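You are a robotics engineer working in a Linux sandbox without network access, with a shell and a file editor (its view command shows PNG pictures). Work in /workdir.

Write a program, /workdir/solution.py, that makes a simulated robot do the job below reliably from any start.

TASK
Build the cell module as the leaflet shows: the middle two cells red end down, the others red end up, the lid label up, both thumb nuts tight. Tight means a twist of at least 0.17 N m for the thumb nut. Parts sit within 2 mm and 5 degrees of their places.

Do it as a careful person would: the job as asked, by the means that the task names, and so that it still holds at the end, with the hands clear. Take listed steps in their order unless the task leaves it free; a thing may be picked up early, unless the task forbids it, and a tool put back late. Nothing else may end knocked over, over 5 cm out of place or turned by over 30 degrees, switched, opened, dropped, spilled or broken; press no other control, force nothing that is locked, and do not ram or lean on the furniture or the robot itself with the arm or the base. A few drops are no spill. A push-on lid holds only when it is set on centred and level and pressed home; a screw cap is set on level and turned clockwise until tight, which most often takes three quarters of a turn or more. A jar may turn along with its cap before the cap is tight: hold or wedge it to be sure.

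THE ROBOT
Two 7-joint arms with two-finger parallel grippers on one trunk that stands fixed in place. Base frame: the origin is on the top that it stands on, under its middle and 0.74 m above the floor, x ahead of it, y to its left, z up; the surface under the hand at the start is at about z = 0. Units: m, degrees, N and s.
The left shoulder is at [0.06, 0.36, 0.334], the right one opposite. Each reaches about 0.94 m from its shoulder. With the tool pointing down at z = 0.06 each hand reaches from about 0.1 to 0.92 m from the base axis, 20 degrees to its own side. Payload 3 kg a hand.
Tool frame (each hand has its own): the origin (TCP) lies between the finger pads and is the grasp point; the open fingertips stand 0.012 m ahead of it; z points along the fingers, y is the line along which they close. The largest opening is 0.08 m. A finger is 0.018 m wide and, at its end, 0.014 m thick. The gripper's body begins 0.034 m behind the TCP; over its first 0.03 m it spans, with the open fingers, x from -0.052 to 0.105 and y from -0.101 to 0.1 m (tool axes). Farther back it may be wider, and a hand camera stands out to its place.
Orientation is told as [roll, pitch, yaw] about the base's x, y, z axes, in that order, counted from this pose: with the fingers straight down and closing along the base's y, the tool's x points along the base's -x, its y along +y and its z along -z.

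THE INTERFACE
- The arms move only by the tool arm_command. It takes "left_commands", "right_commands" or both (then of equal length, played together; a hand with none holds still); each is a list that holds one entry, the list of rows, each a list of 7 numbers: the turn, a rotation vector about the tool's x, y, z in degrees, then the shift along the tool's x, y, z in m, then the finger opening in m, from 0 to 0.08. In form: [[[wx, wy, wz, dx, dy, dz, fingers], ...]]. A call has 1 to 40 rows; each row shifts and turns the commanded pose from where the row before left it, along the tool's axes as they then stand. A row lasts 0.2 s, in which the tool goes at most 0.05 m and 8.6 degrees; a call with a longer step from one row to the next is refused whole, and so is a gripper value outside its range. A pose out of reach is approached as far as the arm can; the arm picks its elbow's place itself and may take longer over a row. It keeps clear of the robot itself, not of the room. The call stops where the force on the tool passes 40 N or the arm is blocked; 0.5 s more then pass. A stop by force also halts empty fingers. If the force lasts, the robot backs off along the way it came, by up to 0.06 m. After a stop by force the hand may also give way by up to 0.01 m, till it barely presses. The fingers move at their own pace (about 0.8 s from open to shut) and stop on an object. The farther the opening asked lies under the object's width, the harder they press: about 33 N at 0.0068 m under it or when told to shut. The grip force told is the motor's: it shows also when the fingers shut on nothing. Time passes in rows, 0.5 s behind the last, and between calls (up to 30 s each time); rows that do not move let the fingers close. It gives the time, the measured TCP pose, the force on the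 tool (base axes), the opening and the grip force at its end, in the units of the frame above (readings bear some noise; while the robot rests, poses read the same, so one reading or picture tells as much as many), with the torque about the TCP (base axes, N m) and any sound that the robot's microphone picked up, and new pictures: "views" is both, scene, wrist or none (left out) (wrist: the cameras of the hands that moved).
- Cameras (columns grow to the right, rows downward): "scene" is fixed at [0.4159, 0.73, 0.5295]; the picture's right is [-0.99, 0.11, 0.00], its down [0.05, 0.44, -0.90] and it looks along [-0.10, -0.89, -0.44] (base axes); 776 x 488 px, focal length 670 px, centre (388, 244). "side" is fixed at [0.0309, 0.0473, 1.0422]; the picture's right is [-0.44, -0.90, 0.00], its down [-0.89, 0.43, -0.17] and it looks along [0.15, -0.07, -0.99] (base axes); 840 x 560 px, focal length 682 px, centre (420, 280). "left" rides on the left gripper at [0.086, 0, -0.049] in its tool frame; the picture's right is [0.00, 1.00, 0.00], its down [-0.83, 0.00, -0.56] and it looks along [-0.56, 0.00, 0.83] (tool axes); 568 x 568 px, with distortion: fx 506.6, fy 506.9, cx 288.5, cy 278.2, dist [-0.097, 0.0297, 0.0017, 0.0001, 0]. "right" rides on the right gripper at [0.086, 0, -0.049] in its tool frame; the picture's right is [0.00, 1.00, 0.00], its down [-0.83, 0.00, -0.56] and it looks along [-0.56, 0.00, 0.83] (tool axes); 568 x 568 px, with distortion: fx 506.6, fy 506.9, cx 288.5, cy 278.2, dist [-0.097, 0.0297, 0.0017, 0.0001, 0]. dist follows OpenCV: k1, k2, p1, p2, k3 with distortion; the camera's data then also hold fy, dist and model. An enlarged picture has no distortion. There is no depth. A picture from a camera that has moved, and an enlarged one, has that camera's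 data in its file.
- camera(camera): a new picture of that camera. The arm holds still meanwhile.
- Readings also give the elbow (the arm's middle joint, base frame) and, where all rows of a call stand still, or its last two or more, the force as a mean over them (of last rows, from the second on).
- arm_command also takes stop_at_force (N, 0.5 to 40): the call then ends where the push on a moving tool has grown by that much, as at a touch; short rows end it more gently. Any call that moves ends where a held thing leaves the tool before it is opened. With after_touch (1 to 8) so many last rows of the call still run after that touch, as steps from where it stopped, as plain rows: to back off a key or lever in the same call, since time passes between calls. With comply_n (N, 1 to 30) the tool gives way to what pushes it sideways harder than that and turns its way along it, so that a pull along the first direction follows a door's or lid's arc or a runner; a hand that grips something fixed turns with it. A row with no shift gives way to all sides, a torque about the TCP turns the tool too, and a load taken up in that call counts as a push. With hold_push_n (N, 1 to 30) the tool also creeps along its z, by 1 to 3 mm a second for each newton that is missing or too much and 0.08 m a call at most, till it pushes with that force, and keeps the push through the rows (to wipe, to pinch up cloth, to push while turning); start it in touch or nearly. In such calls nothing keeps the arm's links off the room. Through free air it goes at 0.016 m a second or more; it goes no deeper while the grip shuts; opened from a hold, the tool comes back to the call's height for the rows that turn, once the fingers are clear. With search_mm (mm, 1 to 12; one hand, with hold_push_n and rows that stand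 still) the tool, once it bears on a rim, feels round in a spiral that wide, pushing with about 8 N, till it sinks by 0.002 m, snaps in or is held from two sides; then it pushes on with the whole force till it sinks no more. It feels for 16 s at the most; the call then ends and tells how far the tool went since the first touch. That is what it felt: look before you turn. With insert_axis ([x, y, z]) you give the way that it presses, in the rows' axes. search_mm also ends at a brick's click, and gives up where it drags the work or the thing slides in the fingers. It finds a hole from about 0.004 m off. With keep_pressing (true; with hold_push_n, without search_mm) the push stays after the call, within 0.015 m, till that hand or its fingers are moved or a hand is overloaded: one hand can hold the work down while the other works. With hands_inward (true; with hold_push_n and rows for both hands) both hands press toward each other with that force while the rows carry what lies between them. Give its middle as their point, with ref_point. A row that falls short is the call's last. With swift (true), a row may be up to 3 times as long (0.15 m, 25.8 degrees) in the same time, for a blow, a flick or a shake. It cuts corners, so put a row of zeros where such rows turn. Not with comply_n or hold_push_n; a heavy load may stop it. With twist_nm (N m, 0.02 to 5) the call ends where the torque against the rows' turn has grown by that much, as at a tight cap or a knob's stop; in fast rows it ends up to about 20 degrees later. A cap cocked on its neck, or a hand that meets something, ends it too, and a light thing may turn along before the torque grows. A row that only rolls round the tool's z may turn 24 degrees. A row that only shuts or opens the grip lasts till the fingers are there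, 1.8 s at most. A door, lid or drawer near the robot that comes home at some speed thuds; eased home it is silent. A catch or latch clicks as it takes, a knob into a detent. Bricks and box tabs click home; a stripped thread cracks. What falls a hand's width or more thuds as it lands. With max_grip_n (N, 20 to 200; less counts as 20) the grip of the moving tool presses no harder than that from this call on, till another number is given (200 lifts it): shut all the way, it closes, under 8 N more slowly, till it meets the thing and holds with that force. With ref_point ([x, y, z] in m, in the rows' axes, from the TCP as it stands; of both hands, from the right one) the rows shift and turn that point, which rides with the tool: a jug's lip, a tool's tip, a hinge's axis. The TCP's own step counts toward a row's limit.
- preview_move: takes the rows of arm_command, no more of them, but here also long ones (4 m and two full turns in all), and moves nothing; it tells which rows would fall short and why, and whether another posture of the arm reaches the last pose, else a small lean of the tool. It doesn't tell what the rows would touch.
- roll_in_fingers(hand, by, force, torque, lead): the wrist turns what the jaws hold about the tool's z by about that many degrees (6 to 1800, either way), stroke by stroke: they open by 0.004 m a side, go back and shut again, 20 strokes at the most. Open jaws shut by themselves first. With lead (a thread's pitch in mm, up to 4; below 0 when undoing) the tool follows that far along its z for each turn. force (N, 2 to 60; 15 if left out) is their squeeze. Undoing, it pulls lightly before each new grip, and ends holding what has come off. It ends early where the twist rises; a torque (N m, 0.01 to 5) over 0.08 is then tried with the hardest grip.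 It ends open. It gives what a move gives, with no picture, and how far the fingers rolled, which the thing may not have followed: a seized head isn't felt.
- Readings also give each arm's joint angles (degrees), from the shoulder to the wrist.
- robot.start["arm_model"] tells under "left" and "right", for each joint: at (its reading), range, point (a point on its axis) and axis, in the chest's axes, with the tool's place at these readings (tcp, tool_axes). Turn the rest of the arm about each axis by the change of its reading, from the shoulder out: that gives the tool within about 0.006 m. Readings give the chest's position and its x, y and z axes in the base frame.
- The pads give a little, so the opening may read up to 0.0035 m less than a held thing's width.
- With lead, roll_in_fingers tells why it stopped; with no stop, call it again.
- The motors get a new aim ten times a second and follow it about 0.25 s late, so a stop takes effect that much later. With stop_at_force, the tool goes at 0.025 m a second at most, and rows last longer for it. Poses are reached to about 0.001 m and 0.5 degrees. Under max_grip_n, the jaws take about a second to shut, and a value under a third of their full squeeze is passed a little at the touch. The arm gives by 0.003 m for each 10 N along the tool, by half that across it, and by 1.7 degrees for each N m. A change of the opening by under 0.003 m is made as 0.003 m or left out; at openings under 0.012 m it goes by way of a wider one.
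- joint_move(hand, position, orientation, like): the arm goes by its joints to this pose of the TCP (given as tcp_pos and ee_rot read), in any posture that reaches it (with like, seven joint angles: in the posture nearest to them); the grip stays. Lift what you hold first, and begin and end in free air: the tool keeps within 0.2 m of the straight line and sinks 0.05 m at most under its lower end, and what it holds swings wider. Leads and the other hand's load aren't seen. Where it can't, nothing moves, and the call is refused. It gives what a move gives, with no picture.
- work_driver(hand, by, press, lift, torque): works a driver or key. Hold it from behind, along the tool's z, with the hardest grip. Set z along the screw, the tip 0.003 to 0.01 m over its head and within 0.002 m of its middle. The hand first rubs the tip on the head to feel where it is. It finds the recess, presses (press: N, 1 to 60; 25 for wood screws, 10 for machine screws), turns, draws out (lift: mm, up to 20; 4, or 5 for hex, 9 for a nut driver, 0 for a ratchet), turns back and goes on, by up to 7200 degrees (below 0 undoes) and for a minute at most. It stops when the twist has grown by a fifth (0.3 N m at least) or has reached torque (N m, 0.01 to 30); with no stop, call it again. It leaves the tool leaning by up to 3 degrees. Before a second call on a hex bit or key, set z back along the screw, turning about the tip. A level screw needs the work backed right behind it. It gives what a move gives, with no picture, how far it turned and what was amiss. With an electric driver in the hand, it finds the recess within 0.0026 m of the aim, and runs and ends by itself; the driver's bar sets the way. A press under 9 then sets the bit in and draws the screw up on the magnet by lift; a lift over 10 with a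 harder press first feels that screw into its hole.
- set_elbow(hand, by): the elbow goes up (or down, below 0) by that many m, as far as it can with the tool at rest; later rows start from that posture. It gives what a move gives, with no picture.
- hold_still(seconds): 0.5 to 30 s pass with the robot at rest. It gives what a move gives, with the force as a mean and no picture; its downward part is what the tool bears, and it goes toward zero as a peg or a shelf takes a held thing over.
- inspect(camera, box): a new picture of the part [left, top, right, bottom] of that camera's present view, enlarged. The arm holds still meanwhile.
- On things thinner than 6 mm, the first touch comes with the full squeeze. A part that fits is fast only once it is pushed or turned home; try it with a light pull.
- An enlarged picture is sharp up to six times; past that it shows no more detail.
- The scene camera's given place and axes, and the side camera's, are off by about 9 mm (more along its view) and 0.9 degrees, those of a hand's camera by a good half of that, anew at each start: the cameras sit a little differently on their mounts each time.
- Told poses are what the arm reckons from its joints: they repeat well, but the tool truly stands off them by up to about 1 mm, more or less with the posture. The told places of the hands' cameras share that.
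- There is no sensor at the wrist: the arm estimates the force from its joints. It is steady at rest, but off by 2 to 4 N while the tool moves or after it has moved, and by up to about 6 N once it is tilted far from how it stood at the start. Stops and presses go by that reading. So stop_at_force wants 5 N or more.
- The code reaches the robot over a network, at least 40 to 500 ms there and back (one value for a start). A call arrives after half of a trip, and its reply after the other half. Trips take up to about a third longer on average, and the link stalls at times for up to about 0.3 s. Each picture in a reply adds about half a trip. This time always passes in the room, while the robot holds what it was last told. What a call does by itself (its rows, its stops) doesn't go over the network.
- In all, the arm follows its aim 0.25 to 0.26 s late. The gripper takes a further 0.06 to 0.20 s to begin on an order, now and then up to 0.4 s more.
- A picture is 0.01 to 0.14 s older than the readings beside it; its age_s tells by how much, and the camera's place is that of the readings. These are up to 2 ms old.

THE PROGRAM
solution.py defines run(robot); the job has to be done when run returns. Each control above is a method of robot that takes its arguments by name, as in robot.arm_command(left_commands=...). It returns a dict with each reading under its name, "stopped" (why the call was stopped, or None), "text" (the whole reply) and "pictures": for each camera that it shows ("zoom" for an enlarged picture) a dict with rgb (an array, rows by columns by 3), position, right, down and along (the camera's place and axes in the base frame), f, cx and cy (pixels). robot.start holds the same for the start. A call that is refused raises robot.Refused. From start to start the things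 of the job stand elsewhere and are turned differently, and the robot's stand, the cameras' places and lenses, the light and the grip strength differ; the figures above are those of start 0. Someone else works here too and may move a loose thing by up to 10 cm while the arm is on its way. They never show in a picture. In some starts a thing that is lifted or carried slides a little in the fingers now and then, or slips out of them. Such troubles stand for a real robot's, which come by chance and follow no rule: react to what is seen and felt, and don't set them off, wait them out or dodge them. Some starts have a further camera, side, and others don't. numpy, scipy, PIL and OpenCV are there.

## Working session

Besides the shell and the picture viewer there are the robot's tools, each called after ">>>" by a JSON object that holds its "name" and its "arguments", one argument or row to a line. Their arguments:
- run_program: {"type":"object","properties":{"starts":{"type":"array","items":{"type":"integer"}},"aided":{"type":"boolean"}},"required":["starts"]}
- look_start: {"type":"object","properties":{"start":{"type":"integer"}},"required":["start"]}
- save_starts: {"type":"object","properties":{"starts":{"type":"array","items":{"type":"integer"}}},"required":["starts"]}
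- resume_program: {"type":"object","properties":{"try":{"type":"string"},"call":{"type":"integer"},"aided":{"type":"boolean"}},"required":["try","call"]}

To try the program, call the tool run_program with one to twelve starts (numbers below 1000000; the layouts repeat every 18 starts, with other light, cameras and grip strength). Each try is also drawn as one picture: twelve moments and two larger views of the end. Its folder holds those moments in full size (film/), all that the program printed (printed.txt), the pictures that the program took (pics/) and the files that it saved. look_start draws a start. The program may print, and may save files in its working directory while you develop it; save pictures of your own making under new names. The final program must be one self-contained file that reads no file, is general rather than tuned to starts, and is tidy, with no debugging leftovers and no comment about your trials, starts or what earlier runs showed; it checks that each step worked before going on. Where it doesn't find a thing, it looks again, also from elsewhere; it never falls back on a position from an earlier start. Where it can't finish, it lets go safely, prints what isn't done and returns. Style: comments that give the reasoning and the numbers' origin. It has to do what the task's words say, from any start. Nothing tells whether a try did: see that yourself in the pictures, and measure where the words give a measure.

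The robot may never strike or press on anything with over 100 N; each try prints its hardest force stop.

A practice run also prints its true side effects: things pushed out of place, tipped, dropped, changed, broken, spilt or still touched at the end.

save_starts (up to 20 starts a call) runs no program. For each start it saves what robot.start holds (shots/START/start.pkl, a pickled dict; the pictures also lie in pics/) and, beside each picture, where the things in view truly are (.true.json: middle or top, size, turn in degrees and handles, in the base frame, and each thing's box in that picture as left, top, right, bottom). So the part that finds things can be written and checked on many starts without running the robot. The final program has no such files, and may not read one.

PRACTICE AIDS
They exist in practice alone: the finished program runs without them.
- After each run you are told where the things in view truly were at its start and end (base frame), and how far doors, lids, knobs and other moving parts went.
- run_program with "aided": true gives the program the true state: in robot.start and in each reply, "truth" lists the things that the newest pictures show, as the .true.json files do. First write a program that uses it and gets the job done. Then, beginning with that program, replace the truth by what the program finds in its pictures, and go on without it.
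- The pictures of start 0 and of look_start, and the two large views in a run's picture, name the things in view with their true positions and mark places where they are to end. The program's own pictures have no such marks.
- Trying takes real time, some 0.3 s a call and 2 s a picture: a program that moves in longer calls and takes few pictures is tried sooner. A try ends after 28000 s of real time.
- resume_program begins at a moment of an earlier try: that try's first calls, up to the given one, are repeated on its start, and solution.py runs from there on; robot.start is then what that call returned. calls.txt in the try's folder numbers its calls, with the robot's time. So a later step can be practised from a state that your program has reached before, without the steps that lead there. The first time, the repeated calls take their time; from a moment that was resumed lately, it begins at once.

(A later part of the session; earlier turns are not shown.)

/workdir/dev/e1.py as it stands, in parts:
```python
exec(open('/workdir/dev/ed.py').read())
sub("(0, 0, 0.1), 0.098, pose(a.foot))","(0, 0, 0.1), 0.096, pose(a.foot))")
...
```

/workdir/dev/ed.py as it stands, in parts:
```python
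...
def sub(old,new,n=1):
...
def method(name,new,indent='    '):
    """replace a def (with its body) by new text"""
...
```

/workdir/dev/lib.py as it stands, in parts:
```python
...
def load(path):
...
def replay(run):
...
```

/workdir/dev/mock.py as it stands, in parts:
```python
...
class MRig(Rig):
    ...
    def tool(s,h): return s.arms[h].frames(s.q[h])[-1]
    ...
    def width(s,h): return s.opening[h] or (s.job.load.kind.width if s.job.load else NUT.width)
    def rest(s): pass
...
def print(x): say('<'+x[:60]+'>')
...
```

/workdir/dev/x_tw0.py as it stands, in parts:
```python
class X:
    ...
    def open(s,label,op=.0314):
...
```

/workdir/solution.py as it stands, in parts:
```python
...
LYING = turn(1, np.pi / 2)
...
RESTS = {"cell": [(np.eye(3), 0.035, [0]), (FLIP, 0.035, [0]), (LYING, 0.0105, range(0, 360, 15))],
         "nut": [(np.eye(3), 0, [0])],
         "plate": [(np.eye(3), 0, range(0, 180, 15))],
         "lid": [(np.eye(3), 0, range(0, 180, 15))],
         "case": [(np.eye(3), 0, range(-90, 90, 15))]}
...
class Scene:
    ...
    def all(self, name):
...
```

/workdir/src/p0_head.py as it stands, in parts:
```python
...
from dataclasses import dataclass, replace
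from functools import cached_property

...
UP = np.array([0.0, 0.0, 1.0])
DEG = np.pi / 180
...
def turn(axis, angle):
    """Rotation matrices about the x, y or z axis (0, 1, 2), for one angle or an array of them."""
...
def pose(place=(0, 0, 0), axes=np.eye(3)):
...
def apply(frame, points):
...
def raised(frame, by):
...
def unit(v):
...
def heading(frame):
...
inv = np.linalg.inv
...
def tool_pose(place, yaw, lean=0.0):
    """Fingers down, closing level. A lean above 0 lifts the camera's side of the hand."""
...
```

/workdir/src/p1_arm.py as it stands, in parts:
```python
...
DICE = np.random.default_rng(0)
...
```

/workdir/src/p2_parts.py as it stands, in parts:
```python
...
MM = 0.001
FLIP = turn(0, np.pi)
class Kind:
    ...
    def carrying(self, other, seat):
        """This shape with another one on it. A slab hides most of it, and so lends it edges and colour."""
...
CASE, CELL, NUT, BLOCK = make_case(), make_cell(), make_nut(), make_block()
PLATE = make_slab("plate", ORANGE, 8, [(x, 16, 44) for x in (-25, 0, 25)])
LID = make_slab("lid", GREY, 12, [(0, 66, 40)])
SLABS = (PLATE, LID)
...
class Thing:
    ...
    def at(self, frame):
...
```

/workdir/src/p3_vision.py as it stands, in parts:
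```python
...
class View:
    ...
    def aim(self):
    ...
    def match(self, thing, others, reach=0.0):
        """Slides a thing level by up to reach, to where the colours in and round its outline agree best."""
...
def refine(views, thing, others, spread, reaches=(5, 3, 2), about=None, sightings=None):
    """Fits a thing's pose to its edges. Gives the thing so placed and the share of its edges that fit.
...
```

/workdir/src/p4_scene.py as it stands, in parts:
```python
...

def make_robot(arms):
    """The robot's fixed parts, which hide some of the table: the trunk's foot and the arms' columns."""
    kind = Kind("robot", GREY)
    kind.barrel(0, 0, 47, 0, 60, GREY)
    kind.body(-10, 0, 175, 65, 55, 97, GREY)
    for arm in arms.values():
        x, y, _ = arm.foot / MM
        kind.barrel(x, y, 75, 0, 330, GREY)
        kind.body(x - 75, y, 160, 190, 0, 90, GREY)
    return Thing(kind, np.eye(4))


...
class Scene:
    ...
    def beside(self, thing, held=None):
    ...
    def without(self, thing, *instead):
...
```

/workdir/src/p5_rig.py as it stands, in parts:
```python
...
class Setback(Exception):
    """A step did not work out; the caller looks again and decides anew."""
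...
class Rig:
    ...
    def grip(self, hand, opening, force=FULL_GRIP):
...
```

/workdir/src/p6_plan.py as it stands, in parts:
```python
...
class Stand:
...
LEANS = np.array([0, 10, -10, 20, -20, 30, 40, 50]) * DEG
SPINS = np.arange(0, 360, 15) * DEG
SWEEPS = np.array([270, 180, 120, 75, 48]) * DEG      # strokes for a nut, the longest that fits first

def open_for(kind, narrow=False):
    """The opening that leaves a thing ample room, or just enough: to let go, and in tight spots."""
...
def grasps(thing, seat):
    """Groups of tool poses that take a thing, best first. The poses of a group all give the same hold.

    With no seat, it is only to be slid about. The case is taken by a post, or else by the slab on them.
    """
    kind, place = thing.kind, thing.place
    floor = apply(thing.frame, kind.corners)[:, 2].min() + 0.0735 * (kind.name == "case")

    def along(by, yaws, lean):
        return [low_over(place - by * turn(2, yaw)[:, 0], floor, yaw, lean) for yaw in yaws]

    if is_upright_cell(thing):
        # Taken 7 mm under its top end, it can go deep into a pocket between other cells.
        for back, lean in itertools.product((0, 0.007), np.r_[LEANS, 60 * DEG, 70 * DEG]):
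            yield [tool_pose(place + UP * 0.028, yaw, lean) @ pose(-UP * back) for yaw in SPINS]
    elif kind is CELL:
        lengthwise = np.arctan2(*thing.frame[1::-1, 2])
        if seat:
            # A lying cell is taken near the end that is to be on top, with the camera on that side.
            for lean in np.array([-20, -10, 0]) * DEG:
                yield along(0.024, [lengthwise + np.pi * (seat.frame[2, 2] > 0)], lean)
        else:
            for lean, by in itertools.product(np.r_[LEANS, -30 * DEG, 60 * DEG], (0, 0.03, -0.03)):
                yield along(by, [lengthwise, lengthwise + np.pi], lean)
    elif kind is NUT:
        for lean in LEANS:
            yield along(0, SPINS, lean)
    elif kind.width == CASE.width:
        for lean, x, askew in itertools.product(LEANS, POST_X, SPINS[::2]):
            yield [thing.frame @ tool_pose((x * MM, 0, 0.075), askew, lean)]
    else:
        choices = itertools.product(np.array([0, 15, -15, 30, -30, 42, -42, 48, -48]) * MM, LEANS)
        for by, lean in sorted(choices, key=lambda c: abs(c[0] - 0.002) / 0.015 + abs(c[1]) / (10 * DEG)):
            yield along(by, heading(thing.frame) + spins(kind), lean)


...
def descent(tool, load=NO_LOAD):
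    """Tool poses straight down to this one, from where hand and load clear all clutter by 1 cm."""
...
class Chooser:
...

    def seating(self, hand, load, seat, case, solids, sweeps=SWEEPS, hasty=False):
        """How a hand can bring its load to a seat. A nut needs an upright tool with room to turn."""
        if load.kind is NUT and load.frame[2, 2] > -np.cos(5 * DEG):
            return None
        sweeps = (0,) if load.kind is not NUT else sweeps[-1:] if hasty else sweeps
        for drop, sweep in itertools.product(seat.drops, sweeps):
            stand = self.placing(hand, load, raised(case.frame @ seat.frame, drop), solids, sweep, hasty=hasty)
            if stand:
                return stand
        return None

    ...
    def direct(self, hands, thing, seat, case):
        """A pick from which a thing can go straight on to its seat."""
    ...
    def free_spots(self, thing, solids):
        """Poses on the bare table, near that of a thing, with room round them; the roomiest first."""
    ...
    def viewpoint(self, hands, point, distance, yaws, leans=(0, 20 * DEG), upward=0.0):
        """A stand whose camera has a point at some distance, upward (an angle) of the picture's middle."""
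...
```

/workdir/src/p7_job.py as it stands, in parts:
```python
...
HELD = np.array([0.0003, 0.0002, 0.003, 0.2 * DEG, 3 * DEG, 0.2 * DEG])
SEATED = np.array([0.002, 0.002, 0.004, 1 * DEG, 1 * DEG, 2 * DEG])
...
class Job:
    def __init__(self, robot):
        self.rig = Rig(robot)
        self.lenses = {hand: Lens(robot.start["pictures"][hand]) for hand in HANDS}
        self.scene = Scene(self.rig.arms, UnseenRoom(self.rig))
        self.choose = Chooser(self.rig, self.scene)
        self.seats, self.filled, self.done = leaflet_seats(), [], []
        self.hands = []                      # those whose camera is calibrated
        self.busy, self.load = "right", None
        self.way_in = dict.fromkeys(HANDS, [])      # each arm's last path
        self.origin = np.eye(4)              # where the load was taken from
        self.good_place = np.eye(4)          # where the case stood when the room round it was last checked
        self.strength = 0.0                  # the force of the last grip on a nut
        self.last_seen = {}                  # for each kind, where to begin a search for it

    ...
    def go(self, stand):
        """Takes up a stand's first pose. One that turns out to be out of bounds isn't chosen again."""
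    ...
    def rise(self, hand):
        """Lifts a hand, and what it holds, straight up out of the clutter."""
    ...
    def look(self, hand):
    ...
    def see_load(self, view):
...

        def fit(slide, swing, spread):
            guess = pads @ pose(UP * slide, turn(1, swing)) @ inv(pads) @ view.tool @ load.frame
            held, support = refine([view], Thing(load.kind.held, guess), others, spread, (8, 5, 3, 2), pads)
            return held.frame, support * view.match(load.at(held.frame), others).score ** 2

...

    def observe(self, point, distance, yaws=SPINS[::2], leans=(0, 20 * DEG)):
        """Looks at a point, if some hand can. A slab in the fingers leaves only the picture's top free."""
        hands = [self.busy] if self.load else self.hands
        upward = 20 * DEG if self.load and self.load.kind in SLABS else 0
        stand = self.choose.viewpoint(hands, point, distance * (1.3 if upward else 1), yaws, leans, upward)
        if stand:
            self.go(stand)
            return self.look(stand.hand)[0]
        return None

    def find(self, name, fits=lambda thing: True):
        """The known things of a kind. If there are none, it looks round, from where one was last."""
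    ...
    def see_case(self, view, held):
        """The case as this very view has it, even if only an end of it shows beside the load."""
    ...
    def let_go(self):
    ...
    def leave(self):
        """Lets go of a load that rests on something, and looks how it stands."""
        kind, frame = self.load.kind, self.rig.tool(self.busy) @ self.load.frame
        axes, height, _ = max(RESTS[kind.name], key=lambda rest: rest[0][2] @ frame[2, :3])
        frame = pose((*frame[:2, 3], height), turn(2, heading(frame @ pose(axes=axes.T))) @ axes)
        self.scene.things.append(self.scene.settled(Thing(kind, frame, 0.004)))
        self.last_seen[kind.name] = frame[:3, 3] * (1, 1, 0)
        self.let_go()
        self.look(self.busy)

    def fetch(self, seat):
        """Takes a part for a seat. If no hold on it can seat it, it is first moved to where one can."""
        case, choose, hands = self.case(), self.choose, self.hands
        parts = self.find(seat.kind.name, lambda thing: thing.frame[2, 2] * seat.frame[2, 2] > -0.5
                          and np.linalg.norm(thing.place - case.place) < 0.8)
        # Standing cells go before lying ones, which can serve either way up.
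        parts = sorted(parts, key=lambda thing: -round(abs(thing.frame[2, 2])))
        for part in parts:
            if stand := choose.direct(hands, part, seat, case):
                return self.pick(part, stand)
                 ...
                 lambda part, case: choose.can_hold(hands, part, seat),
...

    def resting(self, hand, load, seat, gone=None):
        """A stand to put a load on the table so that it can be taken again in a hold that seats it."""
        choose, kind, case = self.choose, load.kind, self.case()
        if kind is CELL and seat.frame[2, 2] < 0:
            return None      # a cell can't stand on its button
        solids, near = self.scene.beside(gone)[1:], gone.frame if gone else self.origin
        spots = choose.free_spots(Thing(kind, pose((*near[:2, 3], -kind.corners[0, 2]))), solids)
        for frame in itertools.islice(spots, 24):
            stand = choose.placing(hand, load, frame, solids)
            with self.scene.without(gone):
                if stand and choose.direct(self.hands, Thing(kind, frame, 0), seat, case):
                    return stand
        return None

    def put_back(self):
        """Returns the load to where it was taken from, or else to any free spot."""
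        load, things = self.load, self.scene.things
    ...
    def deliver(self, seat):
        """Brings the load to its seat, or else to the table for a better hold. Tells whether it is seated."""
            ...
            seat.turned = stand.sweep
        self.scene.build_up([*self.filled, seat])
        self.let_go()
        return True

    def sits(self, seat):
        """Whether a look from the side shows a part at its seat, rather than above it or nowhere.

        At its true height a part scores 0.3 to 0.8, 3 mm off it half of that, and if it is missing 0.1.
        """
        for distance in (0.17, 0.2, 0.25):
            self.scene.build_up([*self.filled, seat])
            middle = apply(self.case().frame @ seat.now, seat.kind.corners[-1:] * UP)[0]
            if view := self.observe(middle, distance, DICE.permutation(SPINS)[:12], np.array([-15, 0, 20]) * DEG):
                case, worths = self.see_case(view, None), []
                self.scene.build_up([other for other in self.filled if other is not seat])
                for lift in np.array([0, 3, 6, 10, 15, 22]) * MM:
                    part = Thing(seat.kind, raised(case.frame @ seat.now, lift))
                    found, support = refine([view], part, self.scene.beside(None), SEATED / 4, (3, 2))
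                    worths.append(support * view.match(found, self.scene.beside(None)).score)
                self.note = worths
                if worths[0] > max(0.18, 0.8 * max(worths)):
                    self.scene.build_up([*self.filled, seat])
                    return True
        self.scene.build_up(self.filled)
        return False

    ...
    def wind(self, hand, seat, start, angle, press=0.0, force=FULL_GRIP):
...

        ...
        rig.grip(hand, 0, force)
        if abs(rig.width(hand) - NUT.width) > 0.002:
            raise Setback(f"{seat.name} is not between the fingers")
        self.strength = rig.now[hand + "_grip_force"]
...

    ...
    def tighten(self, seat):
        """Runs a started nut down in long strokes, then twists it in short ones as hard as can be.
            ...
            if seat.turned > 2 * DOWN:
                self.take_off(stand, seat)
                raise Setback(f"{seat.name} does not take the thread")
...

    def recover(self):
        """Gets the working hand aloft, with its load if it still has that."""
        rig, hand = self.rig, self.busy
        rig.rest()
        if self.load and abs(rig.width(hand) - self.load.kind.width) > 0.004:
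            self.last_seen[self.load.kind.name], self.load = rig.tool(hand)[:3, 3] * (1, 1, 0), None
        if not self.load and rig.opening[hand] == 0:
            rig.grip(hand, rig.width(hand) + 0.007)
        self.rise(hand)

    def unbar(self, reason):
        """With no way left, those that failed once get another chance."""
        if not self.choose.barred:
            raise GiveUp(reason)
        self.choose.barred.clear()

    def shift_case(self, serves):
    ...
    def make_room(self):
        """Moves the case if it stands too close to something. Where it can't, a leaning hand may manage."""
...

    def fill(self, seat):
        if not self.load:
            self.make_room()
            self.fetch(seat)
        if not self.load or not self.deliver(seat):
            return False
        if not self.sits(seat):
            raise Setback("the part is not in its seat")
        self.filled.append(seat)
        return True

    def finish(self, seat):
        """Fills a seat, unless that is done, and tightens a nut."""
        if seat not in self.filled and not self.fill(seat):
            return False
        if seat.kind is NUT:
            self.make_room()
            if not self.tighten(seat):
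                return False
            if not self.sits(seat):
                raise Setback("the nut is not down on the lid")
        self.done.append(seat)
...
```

```bash
cd /workdir; cat dev/x_log.py; echo -------; cat dev/mock.py; echo ------; cat dev/x_res.py; echo -----; cat dev/m6.py
```

```text
import pickle, time, traceback, functools
_run = run
def run(robot):
    global print
    import builtins; LOGF=open('log.txt','w')
    def print(*a,**k):
        builtins.print(*a,file=LOGF,flush=True)
        if str(a[0]).startswith(('Giving','Not done','The module','CRASH')): builtins.print(*a)
    D = []; t0 = time.process_time(); last = {}
    KINDS={'cell case':'case','battery cell':'cell','thumb nut':'nut','contact plate':'plate','module lid':'lid','cell block':'block'}
    def nm(t): return t.kind.name+('' if t.kind is not CELL else 'U' if t.frame[2,2]>.9 else 'D' if t.frame[2,2]<-.9 else 'L')
    def mm(v): return '('+','.join('%.1f'%(x*1e3) for x in v)+')'
    def log(job,*a): print('[%.0f|%.0f]'%(job.rig.now['clock'],time.process_time()-t0),*a,flush=True)
    def err(t):
        T=[x for x in last.get('truth') or [] if KINDS.get(x['name'])==t.kind.name]
        if not T: return ''
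        c=apply(t.frame,(t.kind if t.kind.name!='case' else CASE).corners).mean(0); x=min(T,key=lambda x:np.linalg.norm(c-x['centre']))
        return ' err'+mm(c-x['centre'])+' tilt %s'%x.get('tilt')+('' if t.kind.is_round else ' dyaw %.1f'%((heading(t.frame)/DEG-x['yaw']+90)%180-90))
    def picture(self,hand):
        self.rest(); r=self.robot.camera(camera=hand); last['truth']=r.get('truth'); p=r['pictures'][hand]
        D.append(dict(h=hand,pic={**p,'rgb':cv2.imencode('.png',p['rgb'])[1]},tool=self.tool(hand),opening=self.width(hand),truth=r.get('truth'),clock=self.now['clock'],q={h:self.joints(h) for h in HANDS},tag='pan' if len(D)<10 else ''))
        return p
    Rig.picture=picture
    def wrap(cls,name,before=None,after=None):
        f=getattr(cls,name)
        def g(self,*a,**k):
            if before: before(self,*a,**k)
            r=f(self,*a,**k)
            if after: after(self,r,*a,**k)
            return r
        setattr(cls,name,g)
    def snap_state(j,hand):
        last['job']=j
        last['state']=dict(things=[(t.kind.name,t.frame.copy(),t.error,t.trust) for t in j.scene.things],load=j.load and (j.load.kind.name,j.load.frame.copy()),filled=len(j.filled),fix={h:j.lenses[h].fix.copy() for h in HANDS},nb=len(j.scene.kinds[0].bodies))
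    wrap(Job,'snap',snap_state,lambda j,r,hand:D[-1].update(last['state']))
    def inv_(j): return ' '.join(sorted('%s(%.0f,%.0f)'%(nm(t),*t.place[:2]*1e3) for t in j.scene.things))
    def st(s):
        w=s.work; return '%s yaw %.0f lean %.0f%s q%s'%(s.hand,(heading(w)/DEG)%360-180,np.arcsin(np.clip(w[2,0],-1,1))/DEG,'' if np.allclose(s.park,PARKS[0]) or s.park.ndim>1 else ' CANDLE',np.round(s.q/DEG).astype(int).tolist())
    wrap(Job,'survey',None,lambda j,r:log(j,'survey',j.hands,inv_(j),[mm(j.lenses[h].fix[:3]) for h in HANDS]))
    wrap(Job,'take',lambda j,t,s:log(j,'PICK',nm(t),mm(t.place),st(s),'hold',mm(t.seen_from(s.work).place),'#%d'%len(D)),lambda j,r,t,s:VERB and log(j,'  held w',j.rig.width(j.busy),j.rig.now[j.busy+'_grip_force']))
    wrap(Job,'drag',lambda j,t,s,w:log(j,'DRAG',nm(t),mm(w[-1][:2,3]),'%.0f -> %.0f'%(heading(w[0])/DEG,heading(w[-1])/DEG)))
    wrap(Job,'push',lambda j,t,s,w:log(j,'PUSH',nm(t),mm(t.place),st(s),mm(w[:2,3])))
    wrap(Job,'set_down',lambda j,s:s and log(j,'SET_DOWN',mm(s.work[:3,3]),st(s),'#%d'%len(D)))
    def ld(j,r,v):
        F=j.load.frame; z=F[:3,2]*np.sign(F[2,2]+1e-9)
        if VERB: log(j,'  load',mm(F[:3,3]),'tilt %.1f'%(np.arctan2(z[0],z[2])/DEG),'sup %.2f'%j.load.trust,err(r),'#%d'%(len(D)-1))
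    wrap(Job,'see_load',None,ld)
    wrap(Job,'see_case',None,lambda j,r,v,h:VERB and log(j,'  case',mm(r.place[:2]),'%.1f'%(heading(r.frame)/DEG),err(r)))
    wrap(Job,'lower',None,lambda j,r,h,t,w:(VERB or not r) and log(j,'  lower',r,'dz %.1f'%((j.rig.tool(h)[2,3]-t[2,3])*1e3),j.rig.now[h+'_ft_force']))
    wrap(Job,'sits',None,lambda j,r,s:log(j,'  sits',s.name,r,np.round(np.array(getattr(j,'note',0))*100).astype(int),'#%d'%(len(D)-1)))
    wrap(Job,'observe',None,lambda j,r,p,*a:VERB>1 and log(j,'  observe',mm(p),r is not None,inv_(j)))
    wrap(Job,'tighten',lambda j,s:log(j,'TIGHTEN',s.name,'case %.1f'%(heading(j.case().frame)/DEG)),lambda j,r,s:r and log(j,'  tight',j.borne,rel(j)))
    def rel(j):
        r=j.rig.robot.camera(camera=j.busy); T=r.get('truth') or []; c=[t for t in T if t['name']=='cell case' or t['name']=='module lid']
        return 'case %s rel %s'%(c and (c[0]['yaw'],c[0]['centre'][:2]),[(c[0]['yaw']-t['yaw'])%180 for t in T if c and t['name']=='thumb nut' and t['centre'][2]>.09])
    last['rel']=rel
    wrap(Job,'wind',None,lambda j,r,st,seat,start,a,**k:k and log(j,'  wind',k['twist_nm'],r,'sum %.0f'%(seat.turned/DEG),rel(j) if REL else ''))
    wrap(Job,'straddle',None,lambda j,r,s,seat:log(j,'STRADDLE',seat.name,st(s),'sweep %.0f'%(s.sweep/DEG),rel(j)))
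    wrap(Job,'holding_case',lambda j,s,sh:log(j,'HOLD',st(s),s.opening,'cost %.1f'%s.cost))
    def tr(name): return ' '.join('%s t%s'%(mm(x['centre']),x.get('tilt')) for x in last.get('truth') or [] if KINDS.get(x['name'])==name and (x.get('tilt') or 0)%180>2 or name!='cell' and KINDS.get(x['name'])==name)
    def rec(j):
        if j.load and abs(j.rig.width(j.busy)-j.load.kind.width)>.004:
            r=j.rig.robot.camera(camera='scene'); last['truth']=r.get('truth'); log(j,'DROP',j.load.kind.name,'tool',mm(j.rig.tool(j.busy)[:3,3]),'from',mm(j.origin[:3,3]),'now',tr(j.load.kind.name))
    wrap(Job,'recover',lambda j:(j.rig.rest(),rec(j)))
    def snd(r,res,*a,**k):
        x=[l for l in r.now['text'].split('\n') if not l.startswith(('left','right','chest','clock','head','stops so far'))]
        if x or res: print('     ',str(x or res)[:110])
    wrap(Rig,'play',None,snd)
    sw=Rig.swing
    def swing(r,h,path):
        if len(path)>3: print('      path',h,len(path))
        try: sw(r,h,path)
        except Setback as e: print('     ',h,str(e)[:90],np.round(r.joints(h)/DEG).astype(int).tolist(),np.round(path[-1]/DEG).astype(int).tolist()); raise
    Rig.swing=swing
    try: _run(robot)
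    except Exception: print('CRASH',traceback.format_exc()[-300:]); print(traceback.format_exc())
    if 'job' in last: log(last['job'],'end',len(D))
    pickle.dump(D,open('data.pkl','wb'))
VERB=1
REL=0
-------
# dry run of the planning on the true layouts: no pictures, the arms teleport
exec(open('/workdir/dev/lib.py').read())
WALL={0:-.62,1:-.62,2:-.62,3:-.62,4:-.67,5:-.62,6:-.58,7:-.75,8:-.62,9:-.66,10:-.53,11:-.62,12:-.68,13:-.65,14:-.62,15:-.62,16:-.63,17:-1.05}
class MRoom:
    def __init__(s,k):
        t=[t for t in truth(k) if t['name']=='leaflet'][0]
        F=pose(t['centre'][:2]+[0],turn(2,(t['yaw']+90)*DEG))@pose((-.0965,0,0),turn(1,30*DEG))
        s.solids=[box((0,-.22,0),(.14,.22,.32),.008,F),box((.68,-3,-1),(3,3,3),.015),box((-3,-3,-1),(3,WALL[k],3),.015),box((-3,.62,-1),(3,3,3),.015)]
        P=np.stack(np.meshgrid(np.arange(0,.68,.01),np.arange(-1.1,.7,.01),[0],indexing='ij'),-1).reshape(-1,3)
        s.points=P[least_gap(s.solids,P[:,None],np.zeros(1))>.05]
class MRig(Rig):
    def __init__(s,st):
        s.arms={h:Arm(h,st) for h in HANDS}; s.q={h:PARKS[0].copy() for h in HANDS}; s.aim={h:s.tool(h) for h in HANDS}; s.opening=dict.fromkeys(HANDS,.08); s.n=0
    def tool(s,h): return s.arms[h].frames(s.q[h])[-1]
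    def joints(s,h): return s.q[h]
    def width(s,h): return s.opening[h] or (s.job.load.kind.width if s.job.load else NUT.width)
    def rest(s): pass

    def play(s,h,poses,**k):
        for p in poses: s.q[h]=s.arms[h].follow(s.q[h][None],p)[0]
        s.aim[h]=p
        if s.arms[h].slack(s.q[h])<0: say('LIMIT')
    def swing(s,h,path):
        s.q[h]=path[-1]; s.aim[h]=s.tool(h); s.n+=len(path)-1
OUT=[]
def say(x): OUT.append(x)
_p=print
def print(x): say('<'+x[:60]+'>')
class MJob(Job):
    def __init__(s,k,edit=None):
        class R: start=start(k)
        Job.__init__(s,R); s.rig=MRig(R.start); s.rig.job=s; s.scene=Scene(s.rig.arms,MRoom(k)); s.choose=Chooser(s.rig,s.scene); s.hands=list(HANDS)
        T=[]
        for t in truth(k):
            if t['name'] in KINDS:
                x=true_thing(t); x.error=.003
                if x.kind is CELL and 60<t['tilt']<120: x.frame=pose(x.place,turn(2,t['yaw']*DEG)@LYING)
                if not any(o.kind is x.kind and np.linalg.norm(o.place-x.place)<.005 for o in T): T.append(x)
        if not any(x.kind is BLOCK for x in T): say('(noblock)')
        s.scene.things=T; s.last_seen['case']=np.array([.25,0,0])
        if edit: edit(s)
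    def survey(s): return True
    def look(s,h): return None,None
    def see_case(s,v,h): return s.case()
    def sits(s,seat):
        if not s.observe(s.case().place+UP*.07,.2,SPINS[::2],np.array([-15,0,20])*DEG) and 0: say('noview')
        return True
    def take(s,t,st):
        w=st.work; lean=round(np.arcsin(np.clip(w[2,0],-1,1))/DEG); off=t.seen_from(w).place[0]*1e3
        say(st.hand[0]+':'+nm(t).replace('cell','')+('/%d'%lean if lean else '')+('@%.0f'%off if t.kind in SLABS and abs(off)>5 else '')); Job.take(s,t,st)
    def drag(s,t,st,w): say('DRAG(%.0f,%.0f,%.0f)'%(*(w[-1]-t.frame)[:2,3]*100,(heading(w[-1])-heading(t.frame))/DEG)); Job.drag(s,t,st,w)
    def push(s,t,st,w): say("PUSH%s(%.0f,%.0f)"%(st.hand[0],*w[:2,3]*100)); Job.push(s,t,st,w)
    def wind(s,h,seat,start,a,press=0,force=0): s.rig.now={h+'_grip_force':30}; Job.wind(s,h,seat,start,a,press); return .003
    def follow_spin(s,h,seat): return 0
    def set_down(s,st): say('SET'); Job.set_down(s,st)
_ex=Planner.explore
def ex(s,*a):
    t=time.time(); r=_ex(s,*a); say('x' if r else 'X'); return r
Planner.explore=ex
def go(k,edit=None):
    OUT.clear(); t0=time.time(); j=MJob(k,edit)
    try: j.build(); j.withdraw(); r='OK'
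    except GiveUp as e: r='GIVEUP '+str(e)
    _p(k,r,'%.0fs'%(time.time()-t0),'jm',j.rig.n,' '.join(OUT)[-int(sys.argv[2]) if sys.argv[2:] and sys.argv[2].isdigit() else -420:],flush=True); return j
def from_run(run,idx=-1):
    D,L=replay(run); d=D[idx]; j=MJob(int(run.split('start')[1])%18); j.scene.room=Room([x['v'] for x in D[:10]],D[19]['T']); j.scene.things=d['T']
    j.filled=j.seats[:d['filled']]; j.done=list(j.filled)
    for s in j.filled: s.turned=DOWN
    j.scene.build_up(j.filled); return j,D
if __name__=='__main__':
    for k in eval(sys.argv[1]): go(k)
------

_run2=run
def run(robot):
    if 'left' not in robot.start['pictures']:
        robot.start['pictures']={h:robot.camera(camera=h)['pictures'][h] for h in HANDS}
    _run2(robot)
-----
# random drop places: can the part be fetched and seated?
exec(open('/workdir/dev/mock.py').read().replace("__name__=='__main__'","0"))
def trial(n):
    rng=np.random.default_rng(n); k=n%18; j=MJob(k); OUT.clear()
    j.make_room(); stage=rng.choice([1,3,5,5,6,7,8,9]); seat=j.seats[stage]; src=None
    for s in j.seats[:stage+1]:
        c=[t for t in j.scene.all(s.kind.name) if t.frame[2,2]*s.frame[2,2]>-.5]; c.sort(key=lambda t:-abs(t.frame[2,2])); src=c[0]; j.scene.things.remove(src)
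    if seat.kind is CELL:
        for t in j.scene.all('cell'):
            if t.frame[2,2]*seat.frame[2,2]>-.5: j.scene.things.remove(t)
    if seat.kind is NUT:
        for t in j.scene.all('nut'): j.scene.things.remove(t)
    j.filled=j.seats[:stage]; j.done=list(j.filled)
    for s in j.filled: s.turned=DOWN
    j.scene.build_up(j.filled); case=j.case()
    hard=[box((0,0,0),(0,0,.06),.047)]+[box((-.04,0,0),(0,0,.1),.075,pose(a.foot)) for a in j.rig.arms.values()]+j.scene.room.solids+j.scene.things
    while 1:
        p=src.place+(case.place-src.place)*rng.random()**2+rng.normal(0,.06,3)
        ax,z,_=RESTS[seat.kind.name][-1 if seat.kind is CELL else 0]; t=Thing(seat.kind,pose((p[0],p[1],z),turn(2,rng.random()*6.28)@ax),.003)
        sp=load_spheres(t)
        if least_gap(hard,sp[None,:,:3],sp[:,3])[0]>-.002 and p[0]>0.02: break
    j.scene.things.append(t); OUT.clear(); t0=time.time(); where='%s(%.0f,%.0f,%.0f)'%(nm(t),*t.place[:2]*1e3,heading(t.frame)/DEG)
    if VERBOSE: return j,t,seat
    try: j.insist(lambda:j.fill(seat),seat.name); r='ok'
    except GiveUp as e: r='GIVEUP'
    return r,'%d L%d %s %s case(%.0f,%.0f) %.0fs %s'%(n,k,r,where,*case.place[:2]*1e3,time.time()-t0,' '.join(OUT)[:110])
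VERBOSE=0
if __name__=='__main__':
    import multiprocessing as mp
    with mp.Pool(2) as P: R=list(P.imap(trial,eval(sys.argv[1])))
    for r,l in R:
        if r!='ok' or sys.argv[2:]: _p(l)
    _p(sum(r=='ok' for r,_ in R),'of',len(R),'direct',sum(len(l.split('s ')[-1].split())==1 for _,l in R))
```

```bash
cd /workdir; cat dev/lib.py; ls -t dev/*.py | head -5; ls runs | tr '\n' ' '; cat dev/t_load3.py | head -30
```

```text
import glob
exec(compile(''.join(open(f).read() for f in sorted(glob.glob('/workdir/src/p*.py'))),'ALL','exec'))
import pickle,json,sys,time
np.set_printoptions(precision=3,suppress=True,linewidth=200)
def start(k): return pickle.load(open(f'/workdir/shots/{k}/start.pkl','rb'))
def truth(k):
    out={}
    for f in glob.glob(f'/workdir/shots/{k}/pics/*.true.json'):
        d=json.load(open(f)); d=d if isinstance(d,list) else d.get('things',d.get('truth'))
        for t in d: out[(t['name'],tuple(t['centre']))]=t
    return list(out.values())
def load(path):
    D=pickle.load(open(path,'rb')); L={}
    for d in D:
        if d['pic']['rgb'].ndim<3: d['pic']['rgb']=cv2.imdecode(d['pic']['rgb'],1)
        if d['h'] not in L: L[d['h']]=Lens(d['pic'])
        d['v']=View(d['pic'],d['tool'],d['opening'],L[d['h']])
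    return D,L
KINDS={'cell case':CASE,'battery cell':CELL,'thumb nut':NUT,'contact plate':PLATE,'module lid':LID,'cell block':BLOCK}
def true_thing(t):
    k=KINDS[t['name']]; c=np.array(t['centre'],float); R=turn(2,t['yaw']*DEG)
    if k is CELL: return Thing(k,pose(c,R@turn(0,t['tilt']*DEG)))
    c[2]=t['foot_top_z'][0]
    return Thing(k,pose(c,R))
def true_things(T): return [true_thing(t) for t in T if t['name'] in KINDS]
def mont(ims,cols=5,s=1.0,name='/workdir/v/m.png'):
    ims=[cv2.resize(np.ascontiguousarray(i),None,fx=s,fy=s,interpolation=cv2.INTER_AREA) for i in ims]
    while len(ims)%cols: ims.append(ims[0]*0)
    cv2.imwrite(name,np.vstack([np.hstack(ims[i:i+cols]) for i in range(0,len(ims),cols)])[:,:,::-1])
def draw(v,things,im=None,s=1,col=(255,255,0)):
    im=cv2.resize((255*(v.rgb/255.)**.7).astype(np.uint8),None,fx=s,fy=s) if im is None else im
    for t in things:
        own,_=t.outline(v.eye); P=apply(t.frame,own); w=P-v.eye
        ok=np.minimum(t.cast(v.eye,unit(w))[0]+.0025,v.depth(unit(w),[o for o in things if o is not t])+.001)>np.linalg.norm(w,axis=1)
        for u in v.project(P[ok]): cv2.circle(im,tuple(np.round((u+.5)*s-.5).astype(int)),1 if s>1 else 0,col,-1)
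    return im
PAL=np.array([(200,170,120),(150,90,160),(0,170,0),(255,0,0),(255,130,0),(255,255,0),(0,0,0),(220,220,255),(0,0,255)],np.uint8)
def balanced(path):
    D,L=load(path)
    for h in L: L[h].balance([d['v'] for d in D if d['h']==h and d['tag']=='pan'])
    return D,L
PAL=np.array([(200,170,120),(0,170,0),(255,0,0),(255,130,0),(255,255,0),(90,90,120),(0,0,255)],np.uint8)
def nm(t): return t.kind.name+('' if t.kind is not CELL else 'U' if t.frame[2,2]>.9 else 'D' if t.frame[2,2]<-.9 else 'L')
def nearest(t,TT):
    c=[o for o in TT if nm(o)==nm(t)]
    o=min(c,key=lambda o:np.linalg.norm(o.place-t.place),default=None)
    return (o,np.linalg.norm(o.place-t.place)) if o else (None,9)
BYNAME={k.name:k for k in (CASE,CELL,NUT,BLOCK,PLATE,LID)}
def assembled(nb):
    k=CASE
    for s in leaflet_seats():
        if len(k.bodies)>=nb: break
        k=k.carrying(s.kind,s.frame)
    return k
def replay(run):
    D,L=balanced(f'/workdir/runs/{run}/data.pkl')
    for h in L: L[h].fix=D[-1]['fix'][h]
    for d in D:
        d['v'].aim(); d['T']=[Thing(assembled(d['nb']) if n=='case' else BYNAME[n],f,e,t) for n,f,e,t in d['things']]
        d['L']=d['load'] and Thing(BYNAME[d['load'][0]],d['load'][1])
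    return D,L
def bright(v): return (255*(v.rgb/255.)**.7).astype(np.uint8)
def crop(im,c,r,s=1):
    c=np.clip(np.round(c).astype(int),r,np.array(im.shape[1::-1])//s-r); return im[(c[1]-r)*s:(c[1]+r)*s,(c[0]-r)*s:(c[0]+r)*s]
dev/mock.py
dev/m7.py
dev/m6.py
dev/x_b2.py
dev/m5.py
002_start0 003_start3 004_start3 005_start3 006_start3 007_start3 008_start11 009_start0 009_start1 009_start10 009_start17 009_start7 009_start8 010_start3 011_start12 011_start13 011_start3 011_start4 011_start7 011_start9 012_start0 012_start1 012_start12 012_start15 012_start3 012_start7 013_start0 013_start1 013_start12 013_start15 013_start17 013_start3 013_start7 013_start9 014_start3 015_start12 016_start18 016_start19 016_start20 016_start21 016_start24 016_start25 016_start26 016_start27 016_start29 016_start30 016_start33 016_start35 017_start24 018_start24 019_start24 020_start24 021_start24 022_start24 023_start24 024_start24 025_start24 026_start24 027_start30 exec(open('/workdir/dev/lib.py').read())
D,L=replay(sys.argv[1]); KN={v.name:k for k,v in KINDS.items()}
class J: pass
j=J(); j.scene=Scene({h:Arm(h,start(0)) for h in HANDS},None); j.load=None
for i,d in enumerate(D):
    if not d['L']: j.load=None; continue
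    if not j.load: j.load=d['L']; print()
    if d['L'].kind is CASE or (d['L'].kind is CELL and d['tool'][2,3]<.15): continue
    j.scene.things=d['T']; t0=time.time(); r=Job.see_load(j,d['v']); F=j.load.frame; z=F[:3,2]*np.sign(F[2,2]); c=apply(r.frame,r.kind.corners).mean(0)
    x=min((x for x in d['truth'] if x['name']==KN[r.kind.name]),key=lambda x:np.linalg.norm(c-x['centre']))
    e=(c-x['centre'])@d['v'].tool[:3,:3]*1e3
    print('#%d %s w%.2f x%.1f z%.1f tilt %.1f (%.0f/%d) err %.1f %.1f %.1f %.1fs|'%(i,r.kind.name,j.load.trust,F[0,3]*1e3,F[2,3]*1e3,np.arctan2(z[0],z[2])/DEG,np.arccos(abs(r.frame[2,2]))/DEG,min(x['tilt'],180-x['tilt']),*e,time.time()-t0),end=' ')
```

```bash
cd /workdir; cp -r src bak/src_028; cat > /tmp/e.py <<'EOF'
exec(open('/workdir/dev/ed.py').read())
# ---- scene: two possible states of the case
method('build_up','''
    def build_up(self, *states):
        """From now on the case carries the parts of a list of seats; in doubt, of one of two, the likelier first."""
        self.kinds = [*map(case_with, states), LID, PLATE, CELL, NUT]
        for case in self.all("case"):
            case.kind = self.kinds[0]
''')
sub('''def make_robot(arms):''','''def case_with(seats):
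    return reduce(lambda kind, seat: kind.carrying(seat.kind, seat.now), seats, CASE)


def make_robot(arms):''')
sub('from functools import cached_property','from functools import cached_property, reduce')
sub('''        self.origin = np.eye(4)              # where the load was taken from
''','''        self.origin = np.eye(4)              # where the load was taken from
        self.released = False                # whether a part has left the fingers over the case, and isn't checked yet
''')
method('observe','''
    def observe(self, point, distance, yaws=SPINS[::2], leans=(0, 20 * DEG)):
        """Looks at a point, if some hand can. A slab in the fingers leaves only the picture's top free."""
        hands = [self.busy] if self.load else self.hands
        upward = 20 * DEG if self.load and self.load.kind in SLABS else 0
        with contextlib.suppress(NoWay):
            if stand := self.choose.viewpoint(hands, point, distance * (1.3 if upward else 1), yaws, leans, upward):
                self.go(stand)
                return self.look(stand.hand)[0]
        return None
''')
sub('''        self.scene.build_up([*self.filled, seat])
        self.let_go()
        return True''','''        self.scene.build_up([*self.filled, seat], self.filled)
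        self.released = True
        self.let_go()
        return True''')
method('sits','''
    def sits(self, seat):
        """Whether a look from the side shows a part at its seat, rather than above it or nowhere.

        At its true height a part scores 0.3 to 0.8, 3 mm off it half of that, and if it is missing 0.1.
        """
        beneath = case_with(other for other in self.filled if other is not seat)
        for distance in (0.17, 0.2, 0.25):
            middle = apply(self.case().frame @ seat.now, seat.kind.corners[-1:] * UP)[0]
            if view := self.observe(middle, distance, DICE.permutation(SPINS)[:12], np.array([-15, 0, 20]) * DEG):
                case, worths = self.see_case(view, None), []
                others = [Thing(beneath, case.frame), *self.scene.beside(case)]
                for lift in np.array([0, 3, 6, 10, 15, 22]) * MM:
                    part = Thing(seat.kind, raised(case.frame @ seat.now, lift))
                    found, support = refine([view], part, others, SEATED / 4, (3, 2))
                    worths.append(support * view.match(found, others).score)
                self.note = worths
                if worths[0] > max(0.18, 0.8 * max(worths)):
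                    return True
        return False
''')
method('fill','''
    def fill(self, seat):
        if not self.released:
            if not self.load:
                self.make_room()
                self.fetch(seat)
            if not self.load or not self.deliver(seat):
                return False
        if self.sits(seat):
            self.filled.append(seat)
        self.released = False
        self.scene.build_up(self.filled)
        if seat not in self.filled:
            raise Setback("the part is not in its seat")
        return True
''')
method('recover','''
    def recover(self):
        """Gets the working hand aloft, with its load if it still has that."""
        rig, hand = self.rig, self.busy
        rig.rest()
        if self.load and abs(rig.width(hand) - self.load.kind.width) > 0.004:
            spot, seat = rig.tool(hand)[:3, 3] * (1, 1, 0), self.seats[len(self.done)]
            # What slips out over the case may fall right into its seat.
            if self.load.kind is seat.kind and np.linalg.norm(spot - self.last_seen["case"]) < 0.08:
                self.scene.build_up(self.filled, [*self.filled, seat])
                self.released = True
            self.last_seen[self.load.kind.name], self.load = spot, None
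        if not self.load and rig.opening[hand] == 0:
            rig.grip(hand, rig.width(hand) + 0.007)
        self.rise(hand)
''')
sub('''            if not self.tighten(seat):
                return False
            if not self.sits(seat):''','''            if not self.tighten(seat):
                return False
            self.scene.build_up(self.filled)
            if not self.sits(seat):''')
# ---- tipped nuts
sub('''    elif kind is NUT:
        for lean in LEANS:
            yield along(0, SPINS, lean)''','''    elif kind is NUT:
        # One that lies on its rim is taken by the wheel, with the camera on the hub's side.
        on_rim = abs(thing.frame[2, 2]) < 0.5
        for lean in RIGHTING[:1] if seat and thing.frame[2, 2] < 0.5 else LEANS:
            yield along(0.008, [lengthwise + np.pi], lean) if on_rim else along(0, SPINS, lean)''')
sub('''    elif kind is CELL:
        lengthwise = np.arctan2(*thing.frame[1::-1, 2])
''','''    elif kind is CELL:
''')
sub('''    kind, place = thing.kind, thing.place
    floor''','''    kind, place, lengthwise = thing.kind, thing.place, np.arctan2(*thing.frame[1::-1, 2])
    floor''')
sub('''SPINS = np.arange(0, 360, 15) * DEG
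''','''# A nut that has fallen over is taken at one lean and put down at the other, as far as the table lets the
# hand lean. It then settles a quarter turn on: from its head onto its rim, from its rim onto its hub.
RIGHTING = np.array([-22, 53]) * DEG
SPINS = np.arange(0, 360, 15) * DEG
''')
sub('''        parts = self.find(seat.kind.name, lambda thing: thing.frame[2, 2] * seat.frame[2, 2] > -0.5
                          and np.linalg.norm(thing.place - case.place) < 0.8)
        # Standing cells go before lying ones, which can serve either way up.
        parts = sorted(parts, key=lambda thing: -round(abs(thing.frame[2, 2])))
''','''
        def agrees(thing):
            """1 for a thing that is the right way up, 0 for one on its side, -1 for one upside down."""
            return round(thing.frame[2, 2] * seat.frame[2, 2])

        parts = sorted(self.find(seat.kind.name, lambda thing: (thing.kind is NUT or agrees(thing) >= 0)
                                 and np.linalg.norm(thing.place - case.place) < 0.8), key=agrees, reverse=True)
''')
method('resting','''
    def resting(self, hand, load, seat, gone=None):
        """A stand to put a load on the table so that it can be taken again in a hold that seats it."""
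        choose, kind, case = self.choose, load.kind, self.case()
        if kind is CELL and seat.frame[2, 2] < 0:
            return None      # a cell can't stand on its button
        solids, near = self.scene.beside(gone)[1:], gone.frame if gone else self.origin
        spots = choose.free_spots(Thing(kind, pose((*near[:2, 3], -kind.corners[0, 2]))), solids)
        for frame in itertools.islice(spots, 24):
            fallen = kind is NUT and load.frame[2, 2] > -0.5
            stand = (choose.righting if fallen else choose.placing)(hand, load, frame, solids)
            with self.scene.without(gone):
                if stand and (fallen or choose.direct(self.hands, Thing(kind, frame, 0), seat, case)):
                    return stand
        return None
''')
sub('''    def seating(self''','''    def righting(self, hand, load, frame, solids):
        """How a hand can put a fallen nut down near a pose, tipped far enough to settle a quarter turn on."""
        tools = [tool_pose((*frame[:2, 3], 0.0175), yaw, RIGHTING[1]) for yaw in SPINS]
        if (tools[0] @ load.frame)[2, 2] < -0.35:
            return None
        return self.stand(hand, [descent(tool, load) for tool in tools], open_for(NUT, True), solids)

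    def seating(self''')
sub('''        axes, height, _ = max(RESTS[kind.name], key=lambda rest: rest[0][2] @ frame[2, :3])
        frame = pose((*frame[:2, 3], height), turn(2, heading(frame @ pose(axes=axes.T))) @ axes)
''','''        axes, height, _ = min(RESTS[kind.name], key=lambda rest: abs(rest[0][2, 2] - frame[2, 2]))
        yaw = np.arctan2(*frame[1::-1, 2]) if axes is LYING else heading(frame)
        frame = pose((*frame[:2, 3], height), turn(2, yaw) @ axes)
''')
sub('''        if abs(rig.width(hand) - NUT.width) > 0.002:
            raise''','''        if abs(rig.width(hand) - 0.005) < 0.002:      # the fingers have closed on the bare post
            self.vacate(seat)
        if abs(rig.width(hand) - NUT.width) > 0.002:
            raise''')
method('take_off','''
    def vacate(self, seat):
        seat.turned = 0.0
        self.filled.remove(seat)
        self.scene.build_up(self.filled)

    def take_off(self, hand, seat):
        """Lifts a loose nut off its post."""
        self.vacate(seat)
        self.load = Thing(NUT, inv(self.rig.aim[hand]) @ self.case().frame @ seat.now)
        self.rig.grip(hand, 0)
''')
sub('self.take_off(stand, seat)','self.take_off(hand, seat)')
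sub('''        def fit(slide, swing, spread):
            guess = pads @ pose(UP * slide, turn(1, swing)) @ inv(pads) @ view.tool @ load.frame
''','''        def fit(slide, swing, spread, own=np.eye(4)):
            guess = pads @ pose(UP * slide, turn(1, swing)) @ inv(pads) @ view.tool @ load.frame @ own
''')
EOF
python3 /tmp/e.py
cat > dev/t_flip.py <<'EOF'
exec(open('/workdir/dev/lib.py').read())
OV=pose(UP*.013,FLIP)
for run in sys.argv[1:]:
    D,L=replay(run); out=[]
    for i,d in enumerate(D):
        if not d['L'] or d['L'].kind is not NUT: continue
        view=d['v']; load=d['L']; others=[t for t in d['T'] if t.kind.name=='case']
        if abs(d['opening']-NUT.width)>.004: continue
        down = unit(np.cross(view.tool[:3, 1], np.cross(-UP, view.tool[:3, 1])))
        pads = pose(view.tool[:3, 3], np.stack([np.cross(view.tool[:3, 1], down), view.tool[:3, 1], down], 1))
        def fit(slide, swing, spread,own=np.eye(4)):
            guess = pads @ pose(UP * slide, turn(1, swing)) @ inv(pads) @ view.tool @ load.frame@own
            held, support = refine([view], Thing(load.kind.held, guess), others, spread, (8, 5, 3, 2), pads)
            return support * view.match(load.at(held.frame), others).score ** 2
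        S=HELD * (0.1, 1, 0.01, 1, 0.003, 1); S2=HELD * (0.3, 1, 1, 1, 0.003, 1)
        f=lambda own:(fit(0,0,S,own)*100,max(fit(s,0,S2,own) for s in (0,.003,.006))*100)
        out.append('#%d up %.0f/%.0f fl %.0f/%.0f'%(i,*f(np.eye(4)),*f(OV)))
    print(run,' | '.join(out))
EOF
export OMP_NUM_THREADS=1 OPENBLAS_NUM_THREADS=1; python3 dev/t_flip.py 016_start{18,19,20,21,24,25} > /tmp/a.txt & python3 dev/t_flip.py 016_start{26,27,29,30,33,35} 013_start{1,3,7,9} > /tmp/b.txt; wait; cat /tmp/a.txt /tmp/b.txt | cut -c1-330
```

```text
016_start18 
016_start19 #55 up 23/29 fl 0/1 | #65 up 32/40 fl 1/3
016_start26 #44 up 4/28 fl 2/6 | #47 up 6/43 fl 1/13 | #53 up 6/32 fl 0/1Traceback (most recent call last):
  File "/workdir/dev/t_flip.py", line 4, in <module>
    D,L=replay(run); out=[]
        ~~~~~~^^^^^
  File "<string>", line 56, in replay
  File "<string>", line 39, in balanced
TypeError: 'Thing' object is not callable
Traceback (most recent call last):
  File "/workdir/dev/t_flip.py", line 4, in <module>
    D,L=replay(run); out=[]
        ~~~~~~^^^^^
  File "<string>", line 56, in replay
  File "<string>", line 39, in balanced
TypeError: 'Thing' object is not callable
```

```bash
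cd /workdir; sed -i 's/load=d\[.L.\]/ld=d["L"]/; s/load\.frame/ld.frame/g; s/load\.kind/ld.kind/g; s/load\.at/ld.at/g' dev/t_flip.py; export OMP_NUM_THREADS=1 OPENBLAS_NUM_THREADS=1; python3 dev/t_flip.py 016_start{19,20,21,24,25} > /tmp/a.txt & python3 dev/t_flip.py 016_start{26,27,29,30,33,35} > /tmp/b.txt; wait; cat /tmp/a.txt /tmp/b.txt | cut -c1-330
```

```text
016_start19 #55 up 23/29 fl 0/1 | #65 up 32/40 fl 1/3
016_start20 #45 up 9/33 fl 0/2 | #51 up 34/30 fl 1/1
016_start21 #45 up 15/42 fl 1/2 | #57 up 3/25 fl 19/44
016_start24 #68 up 10/18 fl 5/10 | #71 up 34/37 fl 0/0
016_start25 #48 up 18/26 fl 9/6 | #56 up 29/33 fl 1/1
016_start26 #44 up 4/28 fl 2/6 | #47 up 6/43 fl 1/13 | #53 up 6/32 fl 0/1
016_start27 
016_start29 #45 up 40/19 fl 1/0 | #51 up 46/50 fl 1/1
016_start30 
016_start33 #45 up 36/42 fl 2/2 | #51 up 15/26 fl 12/8
016_start35 #42 up 25/23 fl 0/0 | #50 up 8/31 fl 0/1
```

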